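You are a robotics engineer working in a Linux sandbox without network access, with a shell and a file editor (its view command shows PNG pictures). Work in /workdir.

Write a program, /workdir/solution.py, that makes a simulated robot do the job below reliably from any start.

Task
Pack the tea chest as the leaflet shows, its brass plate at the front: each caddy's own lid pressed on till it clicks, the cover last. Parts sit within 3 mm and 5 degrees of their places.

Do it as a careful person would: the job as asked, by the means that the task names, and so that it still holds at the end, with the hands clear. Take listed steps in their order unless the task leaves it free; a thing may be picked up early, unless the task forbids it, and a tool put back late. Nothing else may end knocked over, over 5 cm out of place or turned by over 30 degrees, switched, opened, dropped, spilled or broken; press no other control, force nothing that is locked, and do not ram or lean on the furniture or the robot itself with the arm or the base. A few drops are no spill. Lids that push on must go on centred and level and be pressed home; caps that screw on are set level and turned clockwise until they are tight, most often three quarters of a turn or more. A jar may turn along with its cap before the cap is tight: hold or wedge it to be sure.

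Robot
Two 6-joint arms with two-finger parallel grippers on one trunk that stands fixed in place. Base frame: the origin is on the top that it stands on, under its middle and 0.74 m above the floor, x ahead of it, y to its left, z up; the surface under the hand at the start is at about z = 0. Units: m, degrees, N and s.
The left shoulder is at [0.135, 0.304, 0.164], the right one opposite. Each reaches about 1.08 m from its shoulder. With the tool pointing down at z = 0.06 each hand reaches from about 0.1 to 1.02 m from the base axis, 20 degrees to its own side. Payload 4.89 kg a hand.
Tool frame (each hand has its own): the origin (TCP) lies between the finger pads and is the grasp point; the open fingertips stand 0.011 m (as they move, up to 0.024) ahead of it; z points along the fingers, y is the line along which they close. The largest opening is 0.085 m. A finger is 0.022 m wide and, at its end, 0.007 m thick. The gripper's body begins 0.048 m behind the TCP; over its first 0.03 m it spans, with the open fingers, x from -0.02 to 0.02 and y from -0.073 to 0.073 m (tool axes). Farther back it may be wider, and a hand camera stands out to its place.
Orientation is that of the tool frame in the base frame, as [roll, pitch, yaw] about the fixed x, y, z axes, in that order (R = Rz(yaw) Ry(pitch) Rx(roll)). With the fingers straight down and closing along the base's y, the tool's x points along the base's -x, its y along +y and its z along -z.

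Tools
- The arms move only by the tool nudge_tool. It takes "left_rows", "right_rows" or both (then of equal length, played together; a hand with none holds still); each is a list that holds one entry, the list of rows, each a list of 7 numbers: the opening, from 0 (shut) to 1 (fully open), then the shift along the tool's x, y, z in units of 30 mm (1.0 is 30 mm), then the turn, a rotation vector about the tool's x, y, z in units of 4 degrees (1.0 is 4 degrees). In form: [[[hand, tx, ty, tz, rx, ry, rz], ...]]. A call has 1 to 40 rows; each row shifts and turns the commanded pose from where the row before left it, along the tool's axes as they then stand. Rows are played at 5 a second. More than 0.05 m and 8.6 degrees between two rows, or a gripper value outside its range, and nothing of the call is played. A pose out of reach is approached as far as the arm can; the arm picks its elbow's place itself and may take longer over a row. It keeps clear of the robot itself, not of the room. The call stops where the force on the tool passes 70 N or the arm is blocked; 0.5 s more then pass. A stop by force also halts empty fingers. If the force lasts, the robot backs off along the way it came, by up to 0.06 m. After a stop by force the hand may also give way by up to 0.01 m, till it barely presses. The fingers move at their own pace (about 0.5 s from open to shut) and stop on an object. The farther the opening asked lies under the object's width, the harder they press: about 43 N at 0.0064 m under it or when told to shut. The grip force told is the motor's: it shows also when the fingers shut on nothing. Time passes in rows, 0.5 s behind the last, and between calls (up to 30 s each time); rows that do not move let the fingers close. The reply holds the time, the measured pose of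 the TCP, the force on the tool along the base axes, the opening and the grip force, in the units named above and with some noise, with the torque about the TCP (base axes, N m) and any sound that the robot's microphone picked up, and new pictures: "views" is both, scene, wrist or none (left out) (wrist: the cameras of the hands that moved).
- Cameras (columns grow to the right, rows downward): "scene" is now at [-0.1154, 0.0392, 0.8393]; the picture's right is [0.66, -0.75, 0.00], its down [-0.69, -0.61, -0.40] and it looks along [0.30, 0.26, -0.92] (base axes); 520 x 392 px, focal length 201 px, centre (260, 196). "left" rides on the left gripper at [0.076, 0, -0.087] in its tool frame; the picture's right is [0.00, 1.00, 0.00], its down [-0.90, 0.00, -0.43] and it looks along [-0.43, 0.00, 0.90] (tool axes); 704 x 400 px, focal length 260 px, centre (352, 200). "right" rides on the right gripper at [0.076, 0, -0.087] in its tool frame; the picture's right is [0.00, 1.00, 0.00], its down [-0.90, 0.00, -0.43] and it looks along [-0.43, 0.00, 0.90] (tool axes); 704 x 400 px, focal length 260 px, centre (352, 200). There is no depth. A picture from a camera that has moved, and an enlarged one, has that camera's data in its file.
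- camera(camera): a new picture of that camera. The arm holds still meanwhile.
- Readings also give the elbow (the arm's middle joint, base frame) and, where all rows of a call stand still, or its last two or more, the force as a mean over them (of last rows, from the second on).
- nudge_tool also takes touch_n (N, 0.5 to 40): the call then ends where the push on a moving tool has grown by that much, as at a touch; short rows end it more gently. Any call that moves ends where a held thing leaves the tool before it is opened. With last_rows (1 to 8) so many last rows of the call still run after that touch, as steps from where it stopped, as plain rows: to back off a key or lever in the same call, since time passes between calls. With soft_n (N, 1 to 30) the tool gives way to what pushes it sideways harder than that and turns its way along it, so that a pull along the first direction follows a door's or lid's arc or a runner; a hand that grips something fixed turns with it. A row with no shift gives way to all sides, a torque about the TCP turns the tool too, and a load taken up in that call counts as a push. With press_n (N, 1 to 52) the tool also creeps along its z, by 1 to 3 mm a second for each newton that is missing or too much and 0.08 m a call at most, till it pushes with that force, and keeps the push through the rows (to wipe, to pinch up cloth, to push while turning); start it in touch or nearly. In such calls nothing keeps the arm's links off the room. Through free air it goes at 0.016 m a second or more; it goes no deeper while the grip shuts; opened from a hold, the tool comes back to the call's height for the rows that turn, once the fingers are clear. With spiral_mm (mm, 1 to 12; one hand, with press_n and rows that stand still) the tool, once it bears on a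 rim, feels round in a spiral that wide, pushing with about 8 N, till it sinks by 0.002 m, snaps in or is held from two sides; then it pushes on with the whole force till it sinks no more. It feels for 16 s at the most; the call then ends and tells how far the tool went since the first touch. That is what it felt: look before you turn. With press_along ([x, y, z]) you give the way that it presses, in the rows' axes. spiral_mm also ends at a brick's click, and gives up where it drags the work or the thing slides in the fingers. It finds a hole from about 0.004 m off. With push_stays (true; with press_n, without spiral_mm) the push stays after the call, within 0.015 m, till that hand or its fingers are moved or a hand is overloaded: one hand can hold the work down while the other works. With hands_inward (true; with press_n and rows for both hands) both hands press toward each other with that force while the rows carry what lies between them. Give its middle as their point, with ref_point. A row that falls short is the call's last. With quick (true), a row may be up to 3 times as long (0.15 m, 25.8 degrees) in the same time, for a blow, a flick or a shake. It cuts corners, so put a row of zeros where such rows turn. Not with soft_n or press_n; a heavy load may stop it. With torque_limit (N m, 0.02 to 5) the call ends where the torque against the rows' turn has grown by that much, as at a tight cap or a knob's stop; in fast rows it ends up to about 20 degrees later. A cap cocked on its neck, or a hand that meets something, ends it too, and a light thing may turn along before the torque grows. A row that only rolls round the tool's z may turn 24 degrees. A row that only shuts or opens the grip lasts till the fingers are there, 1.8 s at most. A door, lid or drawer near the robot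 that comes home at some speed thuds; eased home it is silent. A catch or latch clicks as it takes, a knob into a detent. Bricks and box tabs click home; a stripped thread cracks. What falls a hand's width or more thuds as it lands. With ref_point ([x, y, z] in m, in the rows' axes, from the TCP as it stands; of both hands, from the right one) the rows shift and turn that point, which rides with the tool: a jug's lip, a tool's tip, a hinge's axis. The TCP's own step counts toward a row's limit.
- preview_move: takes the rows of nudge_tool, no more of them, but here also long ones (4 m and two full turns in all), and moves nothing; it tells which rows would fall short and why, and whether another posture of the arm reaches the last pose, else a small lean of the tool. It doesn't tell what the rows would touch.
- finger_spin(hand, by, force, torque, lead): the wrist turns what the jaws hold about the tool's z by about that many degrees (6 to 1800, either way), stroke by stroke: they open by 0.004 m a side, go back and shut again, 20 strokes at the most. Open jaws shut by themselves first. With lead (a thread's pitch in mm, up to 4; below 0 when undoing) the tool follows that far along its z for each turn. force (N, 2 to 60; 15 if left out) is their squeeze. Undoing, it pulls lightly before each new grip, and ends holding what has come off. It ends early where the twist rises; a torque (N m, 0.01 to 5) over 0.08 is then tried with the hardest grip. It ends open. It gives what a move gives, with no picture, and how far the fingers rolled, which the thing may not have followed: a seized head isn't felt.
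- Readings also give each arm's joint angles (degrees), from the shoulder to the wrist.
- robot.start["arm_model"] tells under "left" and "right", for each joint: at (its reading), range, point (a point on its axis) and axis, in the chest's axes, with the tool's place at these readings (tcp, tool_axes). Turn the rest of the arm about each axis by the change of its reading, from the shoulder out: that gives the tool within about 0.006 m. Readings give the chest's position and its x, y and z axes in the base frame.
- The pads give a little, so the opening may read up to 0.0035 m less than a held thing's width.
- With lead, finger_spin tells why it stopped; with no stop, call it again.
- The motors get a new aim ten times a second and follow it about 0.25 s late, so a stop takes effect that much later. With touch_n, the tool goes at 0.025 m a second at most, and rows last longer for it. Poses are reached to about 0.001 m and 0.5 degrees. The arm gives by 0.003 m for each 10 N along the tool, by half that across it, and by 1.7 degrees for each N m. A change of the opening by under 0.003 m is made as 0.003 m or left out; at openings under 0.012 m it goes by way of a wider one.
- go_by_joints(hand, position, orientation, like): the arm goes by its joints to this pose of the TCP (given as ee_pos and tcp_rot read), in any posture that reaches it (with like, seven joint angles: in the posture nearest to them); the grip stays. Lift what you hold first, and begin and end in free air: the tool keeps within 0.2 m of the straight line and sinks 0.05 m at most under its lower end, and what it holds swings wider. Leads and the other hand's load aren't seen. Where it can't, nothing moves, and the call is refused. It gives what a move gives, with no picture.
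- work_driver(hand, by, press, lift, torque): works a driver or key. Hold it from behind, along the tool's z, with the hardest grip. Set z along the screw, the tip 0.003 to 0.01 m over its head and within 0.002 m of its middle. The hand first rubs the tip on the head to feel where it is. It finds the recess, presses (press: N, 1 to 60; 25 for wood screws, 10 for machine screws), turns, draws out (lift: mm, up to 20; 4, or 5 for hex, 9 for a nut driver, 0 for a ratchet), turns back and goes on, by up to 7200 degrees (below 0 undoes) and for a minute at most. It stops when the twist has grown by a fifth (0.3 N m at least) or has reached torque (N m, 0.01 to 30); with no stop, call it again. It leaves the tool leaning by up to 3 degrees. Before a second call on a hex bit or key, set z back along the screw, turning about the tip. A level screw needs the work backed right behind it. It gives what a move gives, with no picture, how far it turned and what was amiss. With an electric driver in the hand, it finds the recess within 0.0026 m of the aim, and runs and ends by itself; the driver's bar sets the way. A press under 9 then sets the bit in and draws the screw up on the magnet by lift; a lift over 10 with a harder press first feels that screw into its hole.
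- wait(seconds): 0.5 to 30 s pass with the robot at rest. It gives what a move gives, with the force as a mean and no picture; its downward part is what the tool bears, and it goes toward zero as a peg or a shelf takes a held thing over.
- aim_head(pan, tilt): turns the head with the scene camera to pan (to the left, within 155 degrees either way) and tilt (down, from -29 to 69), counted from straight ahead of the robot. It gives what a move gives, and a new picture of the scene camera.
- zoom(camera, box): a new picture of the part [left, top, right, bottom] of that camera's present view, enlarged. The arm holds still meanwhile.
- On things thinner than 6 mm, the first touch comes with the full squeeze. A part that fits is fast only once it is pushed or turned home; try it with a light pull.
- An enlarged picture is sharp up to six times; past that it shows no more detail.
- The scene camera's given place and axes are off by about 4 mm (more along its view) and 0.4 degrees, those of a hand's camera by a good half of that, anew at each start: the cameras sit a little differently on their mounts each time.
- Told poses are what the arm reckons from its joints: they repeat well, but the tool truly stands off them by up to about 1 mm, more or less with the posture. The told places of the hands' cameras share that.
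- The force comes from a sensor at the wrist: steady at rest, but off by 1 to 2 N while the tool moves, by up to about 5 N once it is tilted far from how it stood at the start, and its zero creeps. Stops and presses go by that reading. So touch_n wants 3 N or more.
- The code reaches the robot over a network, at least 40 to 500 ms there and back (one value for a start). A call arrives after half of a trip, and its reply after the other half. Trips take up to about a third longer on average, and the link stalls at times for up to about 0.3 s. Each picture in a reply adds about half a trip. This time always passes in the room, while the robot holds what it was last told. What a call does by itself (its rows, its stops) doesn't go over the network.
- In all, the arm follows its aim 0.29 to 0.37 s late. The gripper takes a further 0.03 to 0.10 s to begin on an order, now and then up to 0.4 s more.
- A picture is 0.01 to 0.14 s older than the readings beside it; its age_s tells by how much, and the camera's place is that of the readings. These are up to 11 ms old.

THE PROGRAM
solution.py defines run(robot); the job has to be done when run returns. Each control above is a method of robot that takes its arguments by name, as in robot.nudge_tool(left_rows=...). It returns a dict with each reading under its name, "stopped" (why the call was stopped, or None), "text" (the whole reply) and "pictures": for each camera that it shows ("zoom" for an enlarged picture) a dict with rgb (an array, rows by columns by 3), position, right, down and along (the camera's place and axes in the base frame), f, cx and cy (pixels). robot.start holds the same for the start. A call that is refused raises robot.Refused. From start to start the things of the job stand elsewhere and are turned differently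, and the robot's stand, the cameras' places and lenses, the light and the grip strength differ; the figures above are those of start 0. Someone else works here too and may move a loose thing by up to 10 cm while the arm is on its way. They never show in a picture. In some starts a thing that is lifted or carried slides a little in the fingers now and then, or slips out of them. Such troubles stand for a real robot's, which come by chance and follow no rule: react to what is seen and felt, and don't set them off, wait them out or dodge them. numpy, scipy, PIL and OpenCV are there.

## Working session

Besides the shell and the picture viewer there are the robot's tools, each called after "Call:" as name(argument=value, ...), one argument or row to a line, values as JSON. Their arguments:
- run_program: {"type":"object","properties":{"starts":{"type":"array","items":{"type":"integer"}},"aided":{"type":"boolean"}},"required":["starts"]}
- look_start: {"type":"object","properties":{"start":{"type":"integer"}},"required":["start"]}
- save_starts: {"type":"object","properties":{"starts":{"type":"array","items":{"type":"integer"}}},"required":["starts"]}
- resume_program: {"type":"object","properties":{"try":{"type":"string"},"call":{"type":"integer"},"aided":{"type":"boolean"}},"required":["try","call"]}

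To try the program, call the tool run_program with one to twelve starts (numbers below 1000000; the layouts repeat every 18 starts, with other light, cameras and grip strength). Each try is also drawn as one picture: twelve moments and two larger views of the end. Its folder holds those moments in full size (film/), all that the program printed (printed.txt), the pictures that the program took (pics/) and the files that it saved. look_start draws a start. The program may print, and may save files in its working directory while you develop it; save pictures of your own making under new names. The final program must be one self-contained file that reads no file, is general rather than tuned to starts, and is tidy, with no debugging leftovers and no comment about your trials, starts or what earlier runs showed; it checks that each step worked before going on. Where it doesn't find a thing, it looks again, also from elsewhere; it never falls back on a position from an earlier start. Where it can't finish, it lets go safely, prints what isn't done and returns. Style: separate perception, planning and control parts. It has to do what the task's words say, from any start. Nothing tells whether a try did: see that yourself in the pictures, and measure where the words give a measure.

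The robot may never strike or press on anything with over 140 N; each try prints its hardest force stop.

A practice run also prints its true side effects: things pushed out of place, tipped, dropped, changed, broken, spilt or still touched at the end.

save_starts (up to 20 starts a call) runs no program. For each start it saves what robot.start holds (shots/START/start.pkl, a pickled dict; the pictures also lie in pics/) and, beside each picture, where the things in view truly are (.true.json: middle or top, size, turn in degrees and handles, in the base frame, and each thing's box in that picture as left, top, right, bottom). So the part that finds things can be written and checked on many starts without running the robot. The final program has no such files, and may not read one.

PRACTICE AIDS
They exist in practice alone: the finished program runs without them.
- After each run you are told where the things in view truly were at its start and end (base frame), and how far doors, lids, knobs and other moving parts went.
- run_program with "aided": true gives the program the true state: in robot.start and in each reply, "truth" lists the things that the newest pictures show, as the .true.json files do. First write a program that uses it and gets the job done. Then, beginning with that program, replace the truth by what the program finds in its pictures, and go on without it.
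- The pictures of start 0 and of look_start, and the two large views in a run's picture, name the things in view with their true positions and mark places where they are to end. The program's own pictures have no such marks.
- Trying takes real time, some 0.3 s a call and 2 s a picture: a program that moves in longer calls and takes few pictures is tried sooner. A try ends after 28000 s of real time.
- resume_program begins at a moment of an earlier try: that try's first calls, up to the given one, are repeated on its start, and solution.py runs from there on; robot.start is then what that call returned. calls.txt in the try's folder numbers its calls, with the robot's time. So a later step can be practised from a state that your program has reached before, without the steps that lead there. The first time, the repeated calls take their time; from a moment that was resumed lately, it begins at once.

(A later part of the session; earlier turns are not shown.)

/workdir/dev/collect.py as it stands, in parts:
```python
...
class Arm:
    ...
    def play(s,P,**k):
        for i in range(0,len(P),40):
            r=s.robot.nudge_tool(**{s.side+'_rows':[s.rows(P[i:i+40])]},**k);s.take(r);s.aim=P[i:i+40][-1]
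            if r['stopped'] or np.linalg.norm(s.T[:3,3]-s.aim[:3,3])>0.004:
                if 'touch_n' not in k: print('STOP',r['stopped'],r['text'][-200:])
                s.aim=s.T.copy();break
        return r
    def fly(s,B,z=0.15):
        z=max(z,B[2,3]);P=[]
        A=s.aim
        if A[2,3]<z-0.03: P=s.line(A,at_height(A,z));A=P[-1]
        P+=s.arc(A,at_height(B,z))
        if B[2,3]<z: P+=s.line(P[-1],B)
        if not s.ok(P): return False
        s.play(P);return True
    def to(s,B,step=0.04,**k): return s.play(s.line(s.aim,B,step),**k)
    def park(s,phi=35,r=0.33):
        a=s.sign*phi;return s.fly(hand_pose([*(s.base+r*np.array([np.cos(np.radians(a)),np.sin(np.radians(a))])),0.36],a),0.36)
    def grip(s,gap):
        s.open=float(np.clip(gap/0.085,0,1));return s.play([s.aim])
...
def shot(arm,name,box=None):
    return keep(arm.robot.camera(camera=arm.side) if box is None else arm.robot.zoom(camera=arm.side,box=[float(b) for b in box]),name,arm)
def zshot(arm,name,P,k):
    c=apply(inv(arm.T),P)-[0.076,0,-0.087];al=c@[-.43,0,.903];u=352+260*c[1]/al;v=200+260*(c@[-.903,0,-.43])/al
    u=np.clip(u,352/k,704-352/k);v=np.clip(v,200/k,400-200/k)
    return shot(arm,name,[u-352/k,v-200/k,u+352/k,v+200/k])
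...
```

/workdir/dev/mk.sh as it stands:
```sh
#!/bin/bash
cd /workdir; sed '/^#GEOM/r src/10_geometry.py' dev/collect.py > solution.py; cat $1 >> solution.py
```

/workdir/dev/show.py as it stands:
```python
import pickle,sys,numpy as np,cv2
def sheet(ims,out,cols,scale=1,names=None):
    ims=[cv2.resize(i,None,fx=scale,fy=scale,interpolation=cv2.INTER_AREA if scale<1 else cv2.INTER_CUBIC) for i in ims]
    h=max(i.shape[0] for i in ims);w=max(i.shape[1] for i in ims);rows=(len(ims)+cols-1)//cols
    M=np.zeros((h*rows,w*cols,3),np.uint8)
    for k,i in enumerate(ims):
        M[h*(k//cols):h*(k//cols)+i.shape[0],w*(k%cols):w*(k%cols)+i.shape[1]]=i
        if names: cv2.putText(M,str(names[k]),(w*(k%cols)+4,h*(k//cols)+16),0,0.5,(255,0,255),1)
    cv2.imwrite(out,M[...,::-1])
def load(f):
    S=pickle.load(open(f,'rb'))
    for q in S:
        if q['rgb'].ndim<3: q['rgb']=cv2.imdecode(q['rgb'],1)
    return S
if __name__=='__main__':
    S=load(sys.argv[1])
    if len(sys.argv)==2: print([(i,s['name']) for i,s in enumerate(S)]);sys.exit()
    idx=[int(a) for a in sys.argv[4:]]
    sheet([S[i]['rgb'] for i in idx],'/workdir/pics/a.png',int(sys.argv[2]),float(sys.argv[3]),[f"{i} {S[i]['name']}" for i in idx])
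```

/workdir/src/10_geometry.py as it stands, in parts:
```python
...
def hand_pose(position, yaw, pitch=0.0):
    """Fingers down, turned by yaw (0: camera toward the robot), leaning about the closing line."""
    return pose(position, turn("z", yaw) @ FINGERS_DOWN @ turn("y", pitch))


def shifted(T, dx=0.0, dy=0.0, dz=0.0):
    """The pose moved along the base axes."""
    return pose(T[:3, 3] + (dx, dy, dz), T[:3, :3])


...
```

View /workdir/pics/a.png

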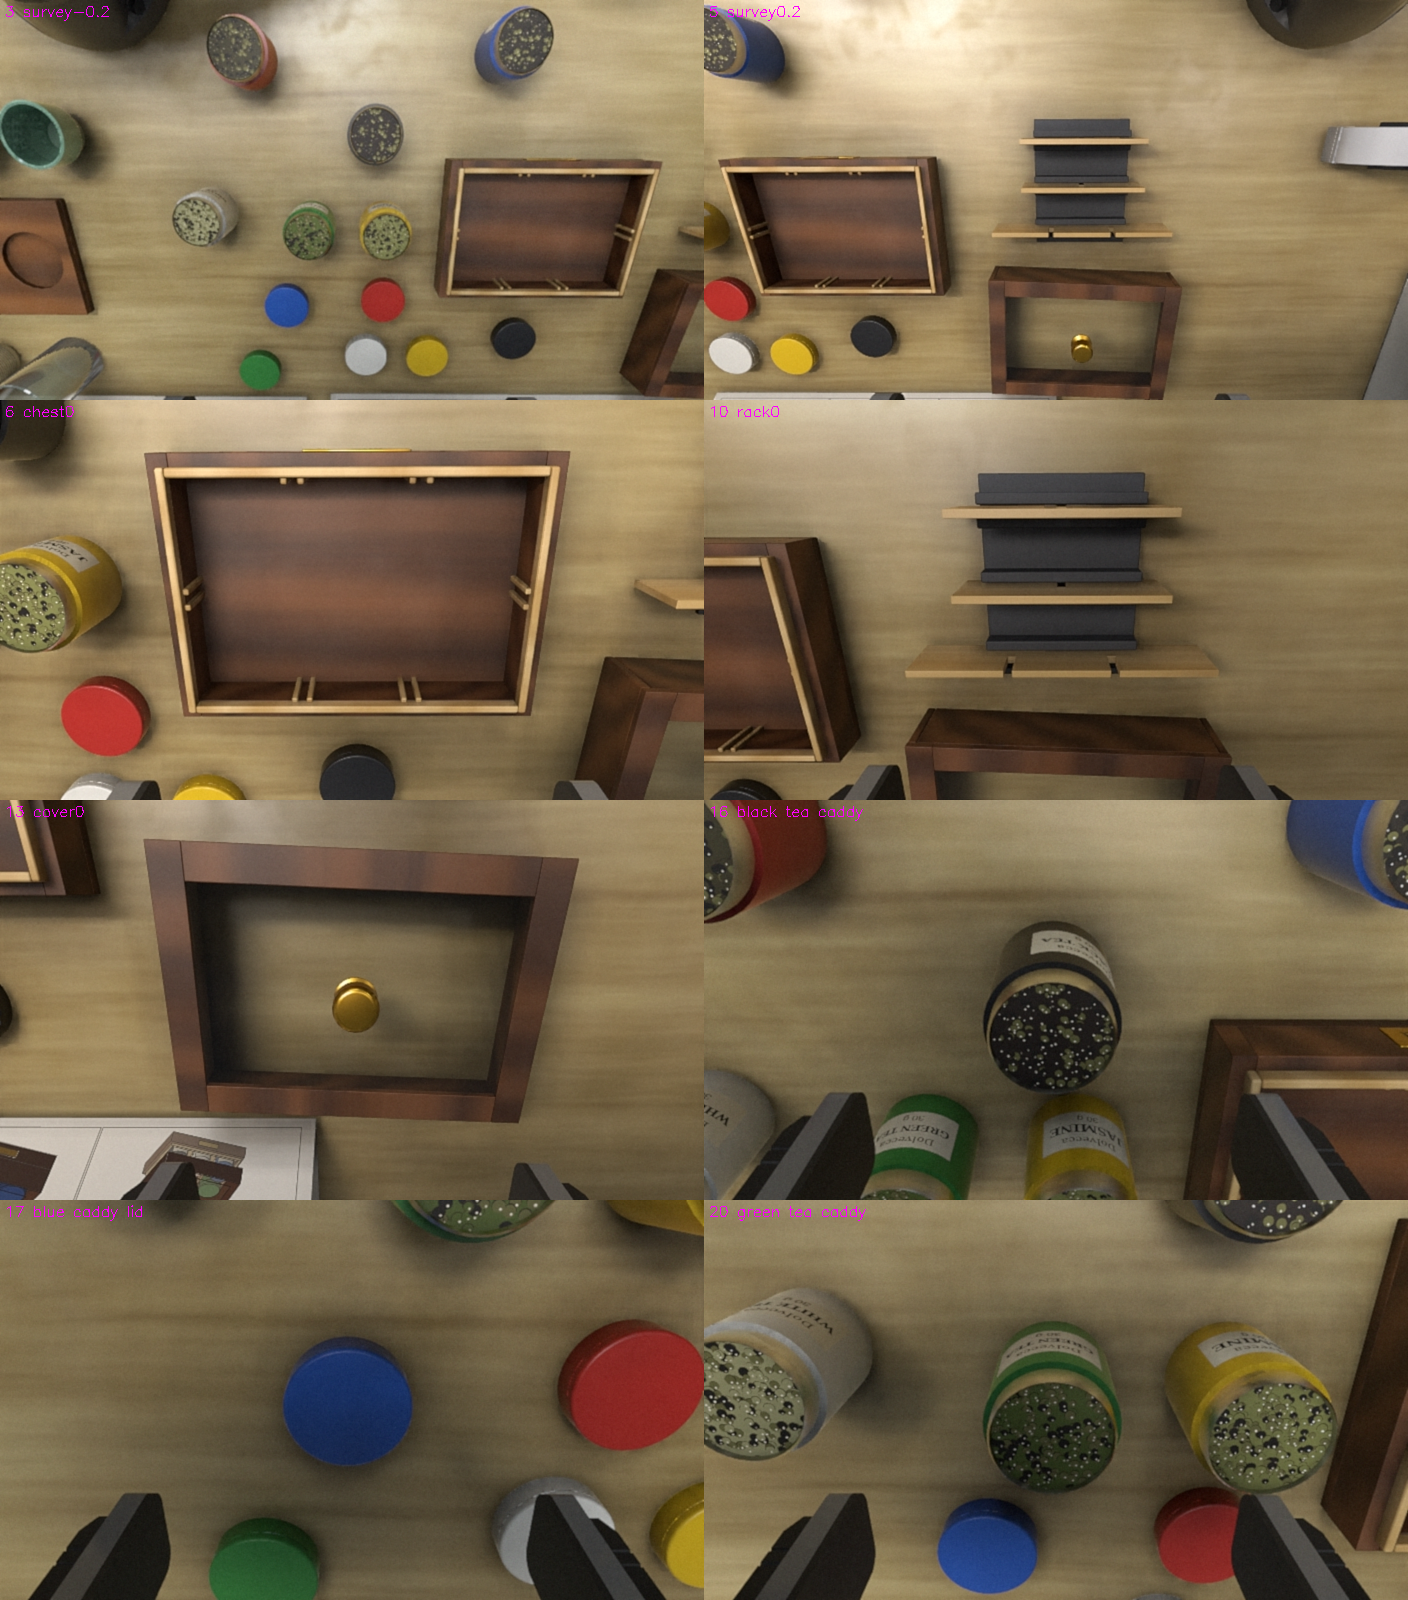

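```bash
cd /workdir; python3 - <<'E'
import json,glob
for s in range(18):
    T={}
    for f in sorted(glob.glob(f'shots/{s}/pics/*.true.json')):
        d=json.load(open(f))
        for t in d['things']: T[t['name']+(str(t['centre'][0]) if 'short' in t['name'] else '')]=t
    print(s,' '.join(f"{k.replace(' tea caddy','C').replace(' caddy lid','L').replace(' divider','').replace('chest ','')}({t['centre'][0]*1000:.0f},{t['centre'][1]*1000:.0f},{t['yaw']:.0f})" for k,t in T.items() if 'short' not in k))
    if s==4: print(T['chest cover'],T['green tea caddy'],T['green caddy lid'])
E
ls runs; ls runs/006_start4; cat runs/006_start4/printed.txt | head -30
```

```text
0 long(237,620,-90) greenC(223,137,-2) redC(61,156,16) yellowC(242,204,-90) blueC(101,233,-81) whiteC(183,57,-105) blackC(135,147,-99) cover(339,668,-96) greenL(288,23,-91) redL(310,221,-100) yellowL(374,298,-9) blueL(380,133,-95) whiteL(392,220,-87) blackL(374,388,-83)
1 long(287,620,-90) greenC(289,148,-81) redC(122,161,-88) yellowC(291,241,-83) blueC(162,347,-84) whiteC(202,36,-119) blackC(197,146,-78) cover(414,610,-95) greenL(299,19,-52) redL(375,225,-101) yellowL(433,304,-103) blueL(393,149,-95) whiteL(457,225,-81) blackL(434,453,-110)
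2 long(287,620,-90) greenC(294,144,-80) redC(108,195,-62) yellowC(293,239,-93) blueC(209,233,-73) whiteC(227,48,-38) blackC(214,139,-77) cover(384,649,-83) greenL(333,67,-80) redL(360,233,-85) yellowL(429,311,-87) blueL(397,147,-80) whiteL(445,223,-72) blackL(408,477,-116)
3 long(287,220,-90) greenC(292,-246,-93) redC(114,-221,-59) yellowC(293,-151,-89) blueC(148,-84,-125) whiteC(192,-337,-92) blackC(206,-162,-106) cover(394,247,-82) greenL(356,-374,-74) redL(364,-178,-91) yellowL(430,-100,-98) blueL(366,-298,-72) whiteL(442,-217,-91) blackL(403,60,-62)
4 long(287,220,-90) greenC(285,-240,-86) redC(141,-290,-101) yellowC(285,-168,-99) blueC(135,-69,-78) whiteC(273,-340,-104) blackC(200,-180,-121) cover(400,222,-92) greenL(456,-308,-89) redL(366,-166,-91) yellowL(436,-112,-81) blueL(373,-271,-87) whiteL(435,-183,-99) blackL(413,-15,-71)
{'name': 'chest cover', 'centre': [0.4, 0.222, 0.037], 'size': [0.19, 0.132, 0.073], 'yaw': -92.0, 'tilt': 0, 'foot_top_z': [0.0, 0.073], 'box': [152, 160, 207, 201]} {'name': 'green tea caddy', 'centre': [0.285, -0.24, 0.03], 'size': [0.048, 0.048, 0.06], 'yaw': -86.0, 'tilt': 0, 'foot_top_z': [0.0, 0.06], 'box': [297, 181, 312, 198]} {'name': 'green caddy lid', 'centre': [0.456, -0.308, 0.008], 'size': [0.048, 0.048, 0.015], 'yaw': -89.0, 'tilt': 0, 'foot_top_z': [0.0, 0.015], 'box': [304, 148, 316, 159]}
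5 long(287,220,-90) greenC(298,-258,-83) redC(119,-219,-73) yellowC(282,-177,-89) blueC(118,-109,-86) whiteC(293,-344,-92) blackC(196,-160,-68) cover(383,329,93) greenL(367,-345,-83) redL(383,-182,-92) yellowL(443,-100,172) blueL(400,-269,-98) whiteL(447,-180,-90) blackL(440,-7,-105)
6 long(287,220,-90) greenC(290,-244,-85) redC(67,-197,-17) yellowC(281,-160,-80) blueC(115,-113,-102) whiteC(198,-363,-65) blackC(167,-228,-115) cover(374,201,-90) greenL(396,-340,-120) redL(372,-176,-83) yellowL(412,-100,-90) blueL(444,-254,-64) whiteL(447,-180,-90) blackL(423,-20,164)
7 long(287,670,-90) greenC(302,204,-95) redC(91,168,-69) yellowC(298,285,-81) blueC(156,300,-79) whiteC(266,124,-54) blackC(188,172,-88) cover(385,643,-90) greenL(442,133,-92) redL(375,285,-8) yellowL(408,355,92) blueL(392,203,-90) whiteL(448,271,-96) blackL(405,430,-111)
8 long(337,270,-90) greenC(332,-210,-92) redC(135,-248,-58) yellowC(334,-122,-94) blueC(160,1,-124) whiteC(340,-317,-63) blackC(248,-238,-98) cover(436,259,-93) greenL(488,-223,-86) redL(407,-119,-91) yellowL(458,-54,-92) blueL(405,-207,-81) whiteL(476,-123,-78) blackL(470,88,22)
9 long(337,670,-90) greenC(337,200,-90) redC(177,161,-86) yellowC(332,289,-90) blueC(210,306,-76) whiteC(276,99,-80) blackC(254,200,-90) cover(431,669,-96) greenL(495,105,-105) redL(429,284,-96) yellowL(449,364,-96) blueL(431,189,-76) whiteL(511,242,-112) blackL(450,430,-90)
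10 long(287,220,-90) greenC(296,-259,-90) redC(75,-249,-75) yellowC(280,-162,-83) blueC(159,-75,-105) whiteC(203,-335,-67) blackC(211,-240,-115) cover(389,218,-85) greenL(367,-349,-105) redL(373,-179,-87) yellowL(436,-107,-72) blueL(397,-259,-79) whiteL(447,-180,-90) blackL(420,40,-106)
11 long(337,270,-90) greenC(332,-205,-180) redC(143,-246,-75) yellowC(340,-120,-88) blueC(176,-71,-70) whiteC(245,-295,-102) blackC(197,-150,-66) cover(424,285,-89) greenL(422,-302,176) redL(409,-129,-99) yellowL(459,-39,-83) blueL(441,-228,-94) whiteL(478,-157,178) blackL(461,80,-101)
12 long(337,270,-90) greenC(328,-194,-91) redC(151,-239,-124) yellowC(342,-121,-92) blueC(182,-13,-124) whiteC(310,-308,-109) blackC(243,-124,-126) cover(435,262,-95) greenL(431,-322,70) redL(409,-130,-90) yellowL(482,-55,-119) blueL(469,-214,-73) whiteL(484,-134,-89) blackL(457,56,-127)
13 long(287,670,-90) greenC(297,205,-85) redC(129,237,-77) yellowC(298,293,-80) blueC(207,266,-92) whiteC(214,84,-101) blackC(210,181,-80) cover(407,680,-90) greenL(362,125,-96) redL(372,283,-83) yellowL(417,356,-82) blueL(429,175,-92) whiteL(442,279,-91) blackL(404,476,-86)
14 long(337,270,-90) greenC(332,-200,-92) redC(260,-316,-71) yellowC(218,-7,-71) blueC(212,-99,-93) whiteC(343,-295,-85) blackC(207,-216,-78) cover(447,267,-78) greenL(505,-203,-88) redL(341,-127,-92) yellowL(492,-42,-81) blueL(413,-110,-68) whiteL(422,-206,-88) blackL(490,33,-67)
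15 long(337,270,-90) greenC(347,-200,-93) redC(250,-319,167) yellowC(336,-110,-78) blueC(225,-125,-56) whiteC(340,-282,57) blackC(147,-66,-96) cover(433,262,-86) greenL(454,-277,-83) redL(406,-117,-91) yellowL(498,-46,-102) blueL(426,-191,-99) whiteL(502,-162,-90) blackL(493,87,-82)
16 long(287,220,-90) greenC(299,-256,-84) redC(94,-239,127) yellowC(291,-187,-94) blueC(128,-82,-79) whiteC(254,-344,-85) blackC(180,-153,-97) cover(376,217,-92) greenL(444,-280,-104) redL(380,-170,-94) yellowL(450,-96,-93) blueL(367,-250,-90) whiteL(448,-177,-85) blackL(424,-28,-82)
17 long(287,220,-90) greenC(301,-261,4) redC(205,-319,-90) yellowC(292,-153,-100) blueC(119,-56,-94) whiteC(275,-372,-77) blackC(137,-152,-97) cover(409,239,-94) greenL(400,-360,-94) redL(367,-175,-90) yellowL(405,-103,-113) blueL(411,-263,-95) whiteL(445,-190,-99) blackL(458,13,-91)
002_start1
003_start4
004_start4
005_start4
006_start4
007_start4
008_start4
009_start4
010_start4
011_start4
012_start0
012_start4
013_start0
calls.txt
film
film.png
pics
printed.txt
shots.pkl
solution.py
left go [0.287 0.22  0.25 ] err mm [-0.2  0.3 -0.4] [ 0.07  0.07 -0.1 ] F [ 1.1  0.5 -0.8] gap 0.0851 t 2.7
left go [0.2314  0.22    0.15166] err mm [ 0.1  -0.3   0.34] [0.2 0.2 0.1] F [ 0.3  0.  -0.3] gap 0.0851 t 5.2
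wait [ 0.   -0.3   0.34] [ 0.2  0.2 -0. ] [ 0.4  0.3 -0.5] 6.5
wait [ 0.   -0.3   0.34] [ 0.2  0.2 -0. ] [ 0.2  0.1 -0.4] 8.4
zero [ 0.   -0.3   0.34] [ 0.2  0.2 -0. ] [ 0.3  0.  -0.5] 9.6
zero [ 0.   -0.3   0.34] [ 0.2  0.2 -0. ] [ 0.5  0.2 -0.3] 10.9
left go [0.2314  0.22    0.15166] err mm [-0.1  -0.2   0.24] [-0.4 -0.2 -0. ] F [ 0.5 -0.1 -0.1] gap 0.0851 t 12.2
left go [0.2314  0.22    0.15166] err mm [ 0.2   0.4  -0.76] [ 0.2  0.2 -0. ] F [-0.4 -0.5  0.5] gap 0.0851 t 13.5
left go [0.2314  0.22    0.15166] err mm [0.1  0.3  0.54] [ 0.1 -0.3  0. ] F [-0.4 -0.5  0. ] gap 0.0851 t 14.8
left go [0.23684781 0.23315219 0.15166   ] err mm [-0.55 -0.55 -0.16] [-0.14  0.14 -0.1 ] F [-0.5 -0.8 -1. ] gap 0.0851 t 17.7
wait [-0.55 -0.55 -0.06] [-0.14  0.14 -0.  ] [-0.4 -0.9 -0.9] 19.1
wait [-0.55 -0.55 -0.06] [-0.14  0.14 -0.  ] [-0.5 -0.5 -0.7] 20.9
zero [-0.55 -0.55 -0.06] [-0.14  0.14 -0.  ] [-0.5 -0.5 -1. ] 22.3
zero [-0.55 -0.55 -0.06] [-0.14  0.14 -0.  ] [-0.5 -0.6 -0.7] 23.5
left go [0.23684781 0.23315219 0.15166   ] err mm [0.35 0.55 0.04] [-0.14  0.14 -0.  ] F [-1.1 -0.6 -0.6] gap 0.0851 t 24.8
left go [0.23684781 0.23315219 0.15166   ] err mm [ 0.45 -0.65  0.14] [-0.07  0.07 -0.  ] F [-0.7 -0.7 -0.8] gap 0.0851 t 26.0
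left go [0.23684781 0.23315219 0.15166   ] err mm [-0.55  0.55 -0.06] [ 0.35  0.07 -0.  ] F [-0.3  0.1 -0.6] gap 0.0851 t 27.4
left go [0.25    0.2386  0.15166] err mm [ 0.2  -0.1  -0.16] [ 0.1 -0.2 -0.1] F [-0.2 -0.6 -0.2] gap 0.0851 t 30.3
wait [ 0.2   0.   -0.16] [ 0.1 -0.2 -0. ] [-0.1 -0.4  0.1] 31.8
wait [ 0.2   0.   -0.16] [ 0.1 -0.2 -0. ] [-0.4 -0.3  0.1] 33.6
zero [ 0.2   0.   -0.16] [ 0.1 -0.2 -0. ] [ 0.  -0.4  0. ] 34.9
zero [ 0.2   0.   -0.16] [ 0.1 -0.2 -0. ] [-0.4 -0.4 -0.1] 36.2
left go [0.25    0.2386  0.15166] err mm [ 0.2   0.1  -0.26] [-0.4 -0.2 -0.1] F [-0.1  0.   0.3] gap 0.0851 t 37.5
left go [0.25    0.2386  0.15166] err mm [-0.5  -0.2   0.44] [0.2 0.3 0. ] F [ 0.  -0.7 -0.6] gap 0.0851 t 38.7
left go [0.25    0.2386  0.15166] err mm [ 0.4  -0.4  -0.46] [ 0.1 -0.2 -0. ] F [-0.4 -0.5 -0.7] gap 0.0851 t 39.9
x.2 [ 0.4  -0.4  -0.36] [ 0.1 -0.2 -0. ] [-0.6 -0.3 -0.8] 41.7
x.2 [ 0.4  -0.4  -0.36] [ 0.1 -0.2 -0. ] [-0.5 -0.6 -0.8] 43.0
x.2 [ 0.6   0.7  -0.36] [ 0.1 -0.2 -0. ] [-0.2 -1.  -0.6] 44.2
x.2 [ 0.6   0.7  -0.36] [ 0.1 -0.2 -0. ] [-0.3 -0.5 -0.4] 45.4
rz.1 [ 0.6   0.7  -0.36] [ 0.1 -0.2 -0. ] [-0.2 -0.9 -0.1] 46.6
```

```bash
cd /workdir; tail -n 12 runs/006_start4/printed.txt; cat > dev/run_phys.py <<'E'
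def say(A,tag,r=None):
    r=r or A.r
    t=r['text'];i=t.lower().find('sound')
    print(tag,np.round(A.T[:3,3]*1000,1),'F',A.F,'M',r[A.side+'_wrist_torque'],'gap',A.gap,r[A.side+'_grasp_force'],'t',r['time'],r['stopped'] or '',t[i-10:i+80] if i>=0 else '')
def run(robot):
    L=Arm(robot,'left');R=Arm(robot,'right')
    assert L.park() and R.park()
    C=np.array([0.287,-0.015])
    def divider(px,py,qx,qy,yaw0,yaw1,z=0.045):
        L.open=0.022/0.085
        assert L.fly(hand_pose([px,py,0.1],yaw0),0.15),L.why
        L.to(hand_pose([px,py,z],yaw0));say(L,'down')
        L.grip(0);say(L,'grip')
        L.to(hand_pose([px,py,0.15],yaw0))
        assert L.fly(hand_pose([qx,qy,z+0.055],yaw1),0.15),L.why
        zshot(L,'hover',[qx,qy,0.04],1.3)
        for h in (0.046,0.042,0.038,0.034,0.030,0.026,0.02,0.014,0.008,0.004,0.003):
            L.to(hand_pose([qx,qy,z+h],yaw1));L.play([L.aim]*2);say(L,f'h{h}')
            if L.F[2]>12: break
        L.grip(0.022)
        L.to(hand_pose([qx,qy,0.2],yaw1));zshot(L,'after',[*C,0.04],1.5)
    divider(0.287,0.22,C[0],C[1],90,90)
    divider(0.247,0.22+0.019,C[0]+0.019,C[1]+0.029,90,0)
    divider(0.207,0.22+0.019,C[0]+0.019,C[1]-0.029,90,0)
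    L.park()
    # caddy
    R.open=0.06/0.085
    assert R.fly(hand_pose([0.285,-0.24,0.15],0))
    zshot(R,'over',[0.285,-0.24,0.06],1.3)
    R.to(hand_pose([0.285,-0.24,0.07],0));shot(R,'low')
    R.grip(0.0);say(R,'caddy grip');shot(R,'held')
    R.to(hand_pose([0.285,-0.24,0.17],0));R.play([R.aim]*3);say(R,'lifted');shot(R,'lifted')
    q=C+[0.029,0.058]
    assert R.fly(hand_pose([*q,0.14],-45),0.17);shot(R,'hover')
    for z in (0.125,0.11,0.09,0.082,0.079,0.077,0.076):
        R.to(hand_pose([*q,z],-45));R.play([R.aim]*2);say(R,f'z{z}')
        if R.F[2]>6: break
    R.grip(0.058);say(R,'open')
    R.to(hand_pose([*q,0.2],-45));zshot(R,'after',[*q,0.06],2)
    R.open=0.06/0.085
    assert R.fly(hand_pose([0.456,-0.308,0.06],0));shot(R,'lid over')
    R.to(hand_pose([0.456,-0.308,0.024],0));say(R,'lid low')
    R.grip(0.0);say(R,'lid grip');shot(R,'lid held')
    assert R.fly(hand_pose([*q,0.11],-45),0.15);shot(R,'lid hover')
    print(R.r['text'])
    for z in np.arange(0.096,0.07,-0.002):
        R.to(hand_pose([*q,z],-45));R.play([R.aim]*2);say(R,f'z{z:.3f}')
        if R.F[2]>45: break
    print(R.r['text'])
    R.to(shifted(R.aim,dz=0.006));R.grip(0.058)
    R.to(hand_pose([*q,0.2],-45));zshot(R,'after lid',[*q,0.06],2)
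    R.park()
    L.open=0.04/0.085
    assert L.fly(hand_pose([0.4,0.222,0.12],-2));shot(L,'knob over')
    L.to(hand_pose([0.4,0.222,0.081],-2));say(L,'knob low')
    L.grip(0);say(L,'knob');shot(L,'knob held')
    L.to(hand_pose([0.4,0.222,0.2],-2));L.play([L.aim]*3);say(L,'lifted')
    assert L.fly(hand_pose([*C,0.17],0),0.2);shot(L,'cover hover')
    for z in (0.15,0.135,0.127,0.124,0.121,0.118,0.116,0.114,0.112,0.11):
        L.to(hand_pose([*C,z],0));L.play([L.aim]*2);say(L,f'z{z:.3f}')
        if L.F[2]>10: break
    L.grip(0.04);L.to(hand_pose([*C,0.26],0));zshot(L,'end',[*C,0.08],1.5)
E
dev/mk.sh dev/run_phys.py
```

```text
right_wrist_force: [0.1, -0.1, 0.0]
right_wrist_torque: [0.02, 0.03, -0.02]
right_finger_gap: 0.0851
right_grasp_force: 0.0
right_joint angles: [11.6, 2.2, 0.0, 93.6, 95.8, 90.1, 11.6]
right_elbow: [0.0749, -0.41, 0.5891]
left joints allow a turn about the tool's z of: [130.0, -210.0]
chest position: [0.0001, -0.0001, 0.164]
chest axes: [[1.0, 0.0, 0.0], [0.0, 1.0, 0.0], [0.0, 0.0, 1.0]]
head pan, tilt: [-9.2, 64.4]
stopped in row 15 (left hand): the force on the tool changed by as much as was asked; the commanded pose now lies on the row's line, as far along as the tool got
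[{'name': 'long divider', 'centre': [0.287, -0.015, 0.03], 'size': [0.169, 0.004, 0.044], 'yaw': -90.0, 'tilt': 0, 'foot_top_z': [0.008, 0.052]}]
```

Call:
run_program(
  starts=[4],
  aided=true,
)

```text
start 4: the program ran to its end; ended at 297 s after 208 calls; force stops 0; side effects: none; picture: runs/014_start4/film.png
truly, at the start (base frame, m): long divider middle [0.287, 0.22, 0.026], turned -90.0 degrees; short divider middle [0.247, 0.22, 0.026], turned -90.0 degrees; short divider middle [0.207, 0.22, 0.026], turned -90.0 degrees; green tea caddy middle [0.285, -0.24, 0.03], turned -86.0 degrees; red tea caddy middle [0.141, -0.29, 0.03], turned -101.0 degrees; yellow tea caddy middle [0.285, -0.168, 0.03], turned -99.0 degrees; blue tea caddy middle [0.135, -0.069, 0.03], turned -78.0 degrees; white tea caddy middle [0.273, -0.34, 0.03], turned -104.0 degrees; black tea caddy middle [0.2, -0.18, 0.03], turned -121.0 degrees; chest cover middle [0.4, 0.222, 0.037], turned -92.0 degrees; green caddy lid middle [0.456, -0.308, 0.008], turned -89.0 degrees; red caddy lid middle [0.366, -0.166, 0.008], turned -91.0 degrees; yellow caddy lid middle [0.436, -0.112, 0.008], turned -81.0 degrees; blue caddy lid middle [0.373, -0.271, 0.008], turned -87.0 degrees; white caddy lid middle [0.435, -0.183, 0.008], turned -99.0 degrees; black caddy lid middle [0.413, -0.015, 0.008], turned -71.0 degrees
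truly, at the end (base frame, m): long divider middle [0.285, -0.015, 0.03], turned -90.0 degrees; short divider middle [0.286, 0.014, 0.03], turned 180.0 degrees; short divider middle [0.285, -0.044, 0.03], turned 180.0 degrees; green tea caddy middle [0.317, 0.043, 0.038], turned -126.0 degrees; red tea caddy middle [0.141, -0.29, 0.03], turned -101.0 degrees; yellow tea caddy middle [0.285, -0.168, 0.03], turned -99.0 degrees; blue tea caddy middle [0.135, -0.069, 0.03], turned -78.0 degrees; white tea caddy middle [0.273, -0.34, 0.03], turned -104.0 degrees; black tea caddy middle [0.2, -0.18, 0.03], turned -121.0 degrees; chest cover middle [0.286, -0.015, 0.071], turned -90.0 degrees; green caddy lid middle [0.317, 0.043, 0.066], turned -134.0 degrees; red caddy lid middle [0.366, -0.166, 0.008], turned -91.0 degrees; yellow caddy lid middle [0.436, -0.112, 0.008], turned -81.0 degrees; blue caddy lid middle [0.373, -0.271, 0.008], turned -87.0 degrees; white caddy lid middle [0.435, -0.183, 0.008], turned -99.0 degrees; black caddy lid middle [0.413, -0.015, 0.008], turned -71.0 degrees
ce: [-0.5, 0.4, 33.5]
right_mean force: [-0.36, 0.25, 33.76]
right_wrist_torque: [-0.08, 0.0, -0.01]
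right_finger_gap: 0.048
right_grasp_force: 34.8
right_joint angles: [46.3, 15.5, 0.0, 115.1, 130.9, 89.8, 91.3]
right_elbow: [0.133, -0.3331, 0.5739]
right joints allow a turn about the tool's z of: [80.0, -260.0]
chest position: [0.0001, -0.0001, 0.164]
chest axes: [[1.0, 0.0, 0.0003], [0.0, 1.0, 0.0], [-0.0003, 0.0, 1.0]]
head pan, tilt: [-9.2, 64.4]
STOP None t joints allow a turn about the tool's z of: [80.0, -260.0]
chest position: [0.0001, -0.0001, 0.164]
chest axes: [[1.0, 0.0, 0.0002], [0.0, 1.0, 0.0], [-0.0002, 0.0, 1.0]]
head pan, tilt: [-9.2, 64.4]
STOP None 1]
right joints allow a turn about the tool's z of: [80.0, -260.0]
chest position: [0.0001, -0.0001, 0.164]
chest axes: [[1.0, 0.0, 0.0], [0.0, 1.0, 0.0], [0.0, 0.0, 1.0]]
head pan, tilt: [-9.2, 64.4]
knob low [398.3 222.5  80.7] F [ 1.5 -0.2  0.2] M [0.05, 0.2, -0.01] gap 0.04 0.0 t 257.2  
knob [398.  222.3  80. ] F [ 0.3 -0.3 -0.5] M [0.14, -0.02, -0.02] gap 0.022 34.9 t 258.6  
lifted [397.8 222.5 199.2] F [ 0.  -0.2 -2.8] M [0.04, 0.01, -0.03] gap 0.022 34.9 t 262.6  
z0.150 [284.8 -14.7 148.4] F [ 0.3  0.1 -1.8] M [0.01, 0.03, 0.01] gap 0.022 34.9 t 268.6  
z0.135 [284.6 -14.9 133.2] F [ 1.   0.  -0.9] M [0.04, 0.14, 0.01] gap 0.022 34.7 t 271.3  
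z0.127 [284.9 -14.9 125.5] F [ 0.1 -0.6 -2. ] M [0.11, 0.01, 0.02] gap 0.022 34.4 t 274.2  
z0.124 [284.6 -14.7 122.2] F [-0.3  0.2 -2.1] M [0.0, -0.05, -0.01] gap 0.022 34.9 t 276.9  
z0.121 [284.5 -14.9 119. ] F [-0.2 -1.2 -0.8] M [0.21, 0.09, 0.02] gap 0.022 34.8 t 279.6  
z0.118 [284.5 -14.9 116.1] F [ 0.  -0.6 -1.5] M [0.12, 0.03, 0.03] gap 0.022 34.7 t 282.4  
z0.116 [284.5 -14.9 114.5] F [-0.5 -0.2  0.7] M [-0.01, -0.01, 0.06] gap 0.022 35.0 t 285.0  
z0.114 [284.7 -14.7 114.3] F [-4.4 -1.8  5.3] M [0.11, 0.02, 0.06] gap 0.022 34.9 t 287.8  
z0.112 [284.4 -14.8 114. ] F [-4.5  1.5  8.7] M [0.14, 0.07, 0.08] gap 0.022 35.2 t 290.5  
STOP None  joints allow a turn about the tool's z of: [220.0, -120.0]
chest position: [0.0001, -0.0001, 0.164]
chest axes: [[1.0, 0.0, 0.0001], [0.0, 1.0, 0.0], [-0.0001, 0.0, 1.0]]
head pan, tilt: [-9.2, 64.4]
z0.110 [284.5 -14.9 114. ] F [-5.7  2.9 13.7] M [0.14, 0.06, 0.04] gap 0.022 34.2 t 293.1  
STOP None 9]
left joints allow a turn about the tool's z of: [220.0, -120.0]
chest position: [0.0001, -0.0001, 0.164]
chest axes: [[1.0, 0.0, 0.0], [0.0, 1.0, 0.0], [0.0, 0.0, 1.0]]
head pan, tilt: [-9.2, 64.4]
```

```bash
cd /workdir; grep -v -E '^(left|right|chest|head)[_ ]' runs/014_start4/printed.txt | cut -c1-220 | head -120; python3 dev/show.py runs/014_start4/shots.pkl
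```

```text
down [286.4 220.5  44.5] F [-0.3  0.  -1. ] M [-0.01, -0.04, 0.0] gap 0.0224 0.0 t 13.0  
grip [286.7 220.5  44.6] F [ 0.4 -0.1 -1.1] M [0.0, -0.05, 0.0] gap 0.004 30.7 t 14.4  
h0.046 [287.1 -14.6  91. ] F [-0.9 -0.3  0.8] M [0.06, -0.14, 0.02] gap 0.004 30.8 t 22.4  
h0.042 [287.1 -14.8  86.7] F [ 0.1  0.2 -0.1] M [-0.03, -0.01, 0.01] gap 0.004 30.3 t 25.1  
h0.038 [286.9 -14.7  82.9] F [-0.1 -1.2  0.3] M [0.17, -0.05, 0.01] gap 0.004 31.1 t 27.9  
h0.034 [287.1 -14.9  78.8] F [-0.2 -0.8  0.8] M [0.13, -0.03, 0.01] gap 0.004 30.9 t 30.6  
h0.03 [287.4 -15.   74.8] F [ 1.3 -1.2 -0.2] M [0.1, -0.17, 0.01] gap 0.004 31.1 t 33.2  
h0.026 [287.1 -14.5  70.5] F [ 0.1  0.  -0.2] M [0.03, -0.03, 0.01] gap 0.004 31.2 t 36.0  
h0.02 [287.1 -14.8  64.9] F [ 0.  -0.1  0.4] M [0.03, -0.02, 0.01] gap 0.004 30.8 t 38.7  
h0.014 [287.1 -14.7  58.6] F [-1.  -0.3 -0.3] M [0.04, -0.13, 0.03] gap 0.004 30.5 t 41.4  
h0.008 [287.1 -14.8  52.5] F [-0.3  0.1 -0.3] M [0.0, -0.05, 0.0] gap 0.004 31.0 t 44.1  
h0.004 [287.1 -14.6  49. ] F [-0.1 -0.5  0.5] M [0.08, -0.03, 0.02] gap 0.004 30.2 t 46.8  
h0.003 [287.1 -14.5  48.8] F [ 0.  -0.5  4.6] M [-0.01, 0.02, -0.03] gap 0.004 30.8 t 50.4  
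down [246.4 239.2  45.2] F [0.3 0.1 0.1] M [-0.01, 0.02, 0.02] gap 0.022 0.1 t 60.2  
grip [246.7 239.2  45.1] F [ 0.6  0.1 -0.2] M [-0.02, -0.07, 0.02] gap 0.004 30.9 t 61.8  
h0.046 [306.3  14.4  90.8] F [-0.6 -0.6  0.3] M [0.09, -0.09, 0.01] gap 0.004 31.1 t 71.3  
h0.042 [306.   14.2  87. ] F [ 0.  -0.7 -0.5] M [0.11, -0.04, 0.01] gap 0.004 30.6 t 74.0  
h0.038 [305.3  14.4  82.7] F [ 0.5 -0.1 -0.4] M [0.02, 0.06, 0.0] gap 0.004 30.9 t 76.6  
h0.034 [305.5  14.2  79.4] F [ 0.  -0.3  0.3] M [0.05, -0.02, -0.01] gap 0.004 31.1 t 79.3  
h0.03 [305.1  14.2  75.4] F [ 0.  -0.1 -0.4] M [0.03, -0.01, 0.02] gap 0.004 30.7 t 82.1  
h0.026 [305.5  14.2  71.1] F [ 0.4 -0.1 -0.4] M [0.03, 0.04, 0.01] gap 0.004 31.0 t 84.8  
h0.02 [305.6  14.3  64.8] F [ 0.   0.4 -0.5] M [-0.05, -0.01, 0.02] gap 0.004 31.2 t 87.5  
h0.014 [305.6  14.1  58.8] F [0.1 0.4 0.9] M [-0.05, -0.01, 0.02] gap 0.004 30.8 t 90.2  
h0.008 [305.4  14.3  53.2] F [-0.1  0.3  0.2] M [-0.04, -0.01, 0.01] gap 0.004 30.4 t 92.8  
h0.004 [305.5  14.2  49.2] F [ 0.1 -0.6 -0.3] M [0.1, 0.01, -0.01] gap 0.004 31.6 t 95.5  
h0.003 [305.5  14.2  49. ] F [-0.6 -0.2  2.3] M [0.06, -0.12, 0.0] gap 0.004 30.9 t 98.2  
down [206.5 239.8  47.3] F [ 0.  -0.4 -0.1] M [0.07, -0.03, -0.01] gap 0.022 0.0 t 107.8  
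grip [206.5 239.8  47.2] F [ 1.5 -0.5  0.1] M [0.05, 0.02, 0.06] gap 0.004 30.5 t 109.3  
h0.046 [305.6 -43.3  92.9] F [-0.2 -0.2 -0.1] M [0.04, -0.02, 0.0] gap 0.004 30.7 t 118.4  
h0.042 [305.5 -43.4  88.7] F [-0.6  0.2  0.2] M [0.01, -0.08, -0.01] gap 0.004 31.5 t 121.1  
h0.038 [305.6 -43.5  84.7] F [ 0.4  0.  -0.1] M [0.01, 0.05, 0.01] gap 0.004 31.1 t 123.8  
h0.034 [306.2 -43.7  82.6] F [ 1.3 -0.1  5.1] M [0.06, 0.19, -0.02] gap 0.004 30.2 t 126.5  
STOP None 6]
h0.03 [306.9 -43.8  79. ] F [3.9 0.3 5.4] M [0.06, 0.27, -0.02] gap 0.004 30.9 t 129.2  
h0.026 [305.3 -43.6  69.5] F [ 3.  -0.9  1.4] M [0.07, -0.02, -0.01] gap 0.004 31.1 t 131.8  
h0.02 [305.3 -43.7  63.5] F [ 2.4 -1.6  2. ] M [0.1, -0.08, -0.02] gap 0.004 31.2 t 134.6  
h0.014 [305.1 -43.8  57.2] F [-0.4 -0.8  0. ] M [0.05, -0.06, -0.02] gap 0.004 30.7 t 137.4  
h0.008 [304.8 -43.7  52.1] F [ 2.5 -1.   2.3] M [0.1, -0.12, 0.0] gap 0.004 30.5 t 140.1  
h0.004 [304.6 -44.   51. ] F [-2.6  0.6 10.5] M [0.13, -0.3, 0.0] gap 0.004 31.5 t 142.8  
h0.003 [304.9 -43.8  50.5] F [-2.8 -1.  12. ] M [0.12, -0.28, -0.02] gap 0.004 30.8 t 145.5  
caddy grip [ 284.8 -240.3   72.5] F [-1.6 -1.1  6.9] M [0.06, 0.08, -0.04] gap 0.0429 34.2 t 163.4  
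lifted [ 285.  -240.   170.3] F [ 0.3  0.2 -0.9] M [-0.03, 0.07, -0.03] gap 0.0429 34.2 t 167.3  
z0.125 [316.6  43.3 125.1] F [0.3 0.1 0. ] M [0.0, 0.06, -0.02] gap 0.0425 33.3 t 174.1  
z0.11 [316.5  43.6 110.2] F [ 0.1  0.  -0.1] M [0.02, 0.02, -0.01] gap 0.0425 33.7 t 176.8  
z0.09 [315.9  43.2  89.9] F [ 0.2 -0.2  0.1] M [0.02, 0.04, -0.02] gap 0.0425 33.2 t 179.5  
z0.082 [316.1  43.2  82.3] F [ 0.  -0.2 -0.3] M [0.04, 0.03, -0.02] gap 0.0425 34.0 t 182.3  
z0.079 [316.1  43.4  80.5] F [-0.9 -0.9  4.8] M [-0.01, 0.03, -0.03] gap 0.0425 33.5 t 184.9  
z0.077 [316.1  43.5  80.5] F [-1.7 -1.8  8.4] M [-0.03, 0.01, -0.03] gap 0.0425 34.2 t 187.7  
open [316.2  43.5  80.4] F [-0.2  0.   0.8] M [0.01, -0.02, -0.01] gap 0.0583 0.1 t 189.5  
lid low [ 455.8 -308.1   24.4] F [ 0.1 -0.2  0.7] M [0.03, 0.03, -0.02] gap 0.0612 0.0 t 197.7  
lid grip [ 455.8 -308.1   24.4] F [ 0.4 -0.1  0.8] M [0.0, 0.05, -0.03] gap 0.048 34.3 t 199.8  
time: 204.7
z0.096 [315.8  43.2  95.8] F [-0.3 -0.1  0.3] M [0.01, -0.04, -0.01] gap 0.048 34.7 t 207.9  
z0.094 [315.8  43.   93.8] F [-0.4 -0.3  0.5] M [0.03, -0.04, -0.02] gap 0.048 34.8 t 210.6  
z0.092 [315.8  43.3  91.7] F [-0.1  0.   0.6] M [0.01, -0.01, -0.03] gap 0.048 34.4 t 213.2  
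z0.090 [315.9  43.3  90.3] F [-0.2 -0.3  0.1] M [0.06, 0.01, -0.05] gap 0.048 35.0 t 215.9  
z0.088 [315.9  43.4  87.9] F [-0.2 -0.5  0.3] M [0.08, 0.01, -0.03] gap 0.048 34.7 t 218.7  
z0.086 [315.9  43.2  86. ] F [ 0.1 -0.1  0.2] M [0.02, 0.02, -0.01] gap 0.048 34.4 t 221.3  
z0.084 [316.   43.2  83.7] F [0.4 0.1 0.7] M [-0.02, 0.06, -0.03] gap 0.048 34.2 t 224.1  
z0.082 [316.2  43.5  83.5] F [0.2 0.1 5.1] M [-0.03, 0.06, -0.04] gap 0.048 34.4 t 226.8  
z0.080 [316.4  43.6  83.4] F [-0.4 -0.7  7.8] M [-0.02, 0.08, -0.03] gap 0.048 34.4 t 229.6  
STOP None t joints allow a turn about the tool's z of: [80.0, -260.0]
z0.078 [316.6  43.4  83.3] F [-0.3 -0.1 12.8] M [-0.01, 0.14, -0.03] gap 0.048 34.8 t 232.3  
z0.076 [316.3  44.   79.2] F [-1.2 -1.6 20.4] M [-0.07, 0.01, -0.03] gap 0.048 34.3 t 235.1  
STOP None t joints allow a turn about the tool's z of: [80.0, -260.0]
z0.074 [316.7  44.4  78.1] F [-1.2 -2.1 23.8] M [-0.09, 0.05, -0.02] gap 0.048 34.7 t 237.8  
STOP None t joints allow a turn about the tool's z of: [80.0, -260.0]
z0.072 [316.9  44.2  77.4] F [-0.5  0.4 33.5] M [-0.08, 0.0, -0.01] gap 0.048 34.8 t 240.5  
time: 240.5
STOP None t joints allow a turn about the tool's z of: [80.0, -260.0]
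STOP None 1]
knob low [398.3 222.5  80.7] F [ 1.5 -0.2  0.2] M [0.05, 0.2, -0.01] gap 0.04 0.0 t 257.2  
knob [398.  222.3  80. ] F [ 0.3 -0.3 -0.5] M [0.14, -0.02, -0.02] gap 0.022 34.9 t 258.6  
lifted [397.8 222.5 199.2] F [ 0.  -0.2 -2.8] M [0.04, 0.01, -0.03] gap 0.022 34.9 t 262.6  
z0.150 [284.8 -14.7 148.4] F [ 0.3  0.1 -1.8] M [0.01, 0.03, 0.01] gap 0.022 34.9 t 268.6  
z0.135 [284.6 -14.9 133.2] F [ 1.   0.  -0.9] M [0.04, 0.14, 0.01] gap 0.022 34.7 t 271.3  
z0.127 [284.9 -14.9 125.5] F [ 0.1 -0.6 -2. ] M [0.11, 0.01, 0.02] gap 0.022 34.4 t 274.2  
z0.124 [284.6 -14.7 122.2] F [-0.3  0.2 -2.1] M [0.0, -0.05, -0.01] gap 0.022 34.9 t 276.9  
z0.121 [284.5 -14.9 119. ] F [-0.2 -1.2 -0.8] M [0.21, 0.09, 0.02] gap 0.022 34.8 t 279.6  
z0.118 [284.5 -14.9 116.1] F [ 0.  -0.6 -1.5] M [0.12, 0.03, 0.03] gap 0.022 34.7 t 282.4  
z0.116 [284.5 -14.9 114.5] F [-0.5 -0.2  0.7] M [-0.01, -0.01, 0.06] gap 0.022 35.0 t 285.0  
z0.114 [284.7 -14.7 114.3] F [-4.4 -1.8  5.3] M [0.11, 0.02, 0.06] gap 0.022 34.9 t 287.8  
z0.112 [284.4 -14.8 114. ] F [-4.5  1.5  8.7] M [0.14, 0.07, 0.08] gap 0.022 35.2 t 290.5  
STOP None  joints allow a turn about the tool's z of: [220.0, -120.0]
z0.110 [284.5 -14.9 114. ] F [-5.7  2.9 13.7] M [0.14, 0.06, 0.04] gap 0.022 34.2 t 293.1  
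STOP None 9]
[(0, 'hover'), (1, 'after'), (2, 'hover'), (3, 'after'), (4, 'hover'), (5, 'after'), (6, 'over'), (7, 'low'), (8, 'held'), (9, 'lifted'), (10, 'hover'), (11, 'after'), (12, 'lid over'), (13, 'lid held'), (14, 'lid hover'), (15, 'after lid'), (16, 'knob over'), (17, 'knob held'), (18, 'cover hover'), (19, 'end')]
```

```bash
cd /workdir; python3 dev/show.py runs/014_start4/shots.pkl 2 1 2 5 6 8 10 11 13 14 15 18; grep -n -i -E 'click|sound|heard|thud' runs/014_start4/printed.txt runs/014_start4/calls.txt | head; sed -n 1,5p runs/014_start4/calls.txt | cut -c1-300;  grep -A22 '^time: 240' runs/014_start4/printed.txt | head -30
```

```text
1 0.2 s preview_move
2 3.5 s nudge_tool
3 3.9 s preview_move
4 7.5 s nudge_tool
5 7.9 s preview_move
time: 240.5
left_ee_pos: [0.3268, 0.6091, 0.3605]
left_tcp_rot: [179.9, 0.2, -145.0]
left_wrist_force: [0.3, -0.6, -0.2]
left_mean force: [0.37, -0.47, -0.35]
left_wrist_torque: [0.1, 0.03, 0.0]
left_finger_gap: 0.022
left_grasp_force: 0.1
left_joint angles: [-59.4, -26.6, 0.0, 108.1, 81.7, 90.0, -24.4]
left_elbow: [-0.0311, 0.253, 0.5438]
right_ee_pos: [0.3169, 0.0442, 0.0774]
right_tcp_rot: [179.6, -0.2, 135.0]
right_wrist_force: [-0.5, 0.4, 33.5]
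right_mean force: [-0.36, 0.25, 33.76]
right_wrist_torque: [-0.08, 0.0, -0.01]
right_finger_gap: 0.048
right_grasp_force: 34.8
right_joint angles: [46.3, 15.5, 0.0, 115.1, 130.9, 89.8, 91.3]
right_elbow: [0.133, -0.3331, 0.5739]
right joints allow a turn about the tool's z of: [80.0, -260.0]
chest position: [0.0001, -0.0001, 0.164]
chest axes: [[1.0, 0.0, 0.0003], [0.0, 1.0, 0.0], [-0.0003, 0.0, 1.0]]
head pan, tilt: [-9.2, 64.4]
```

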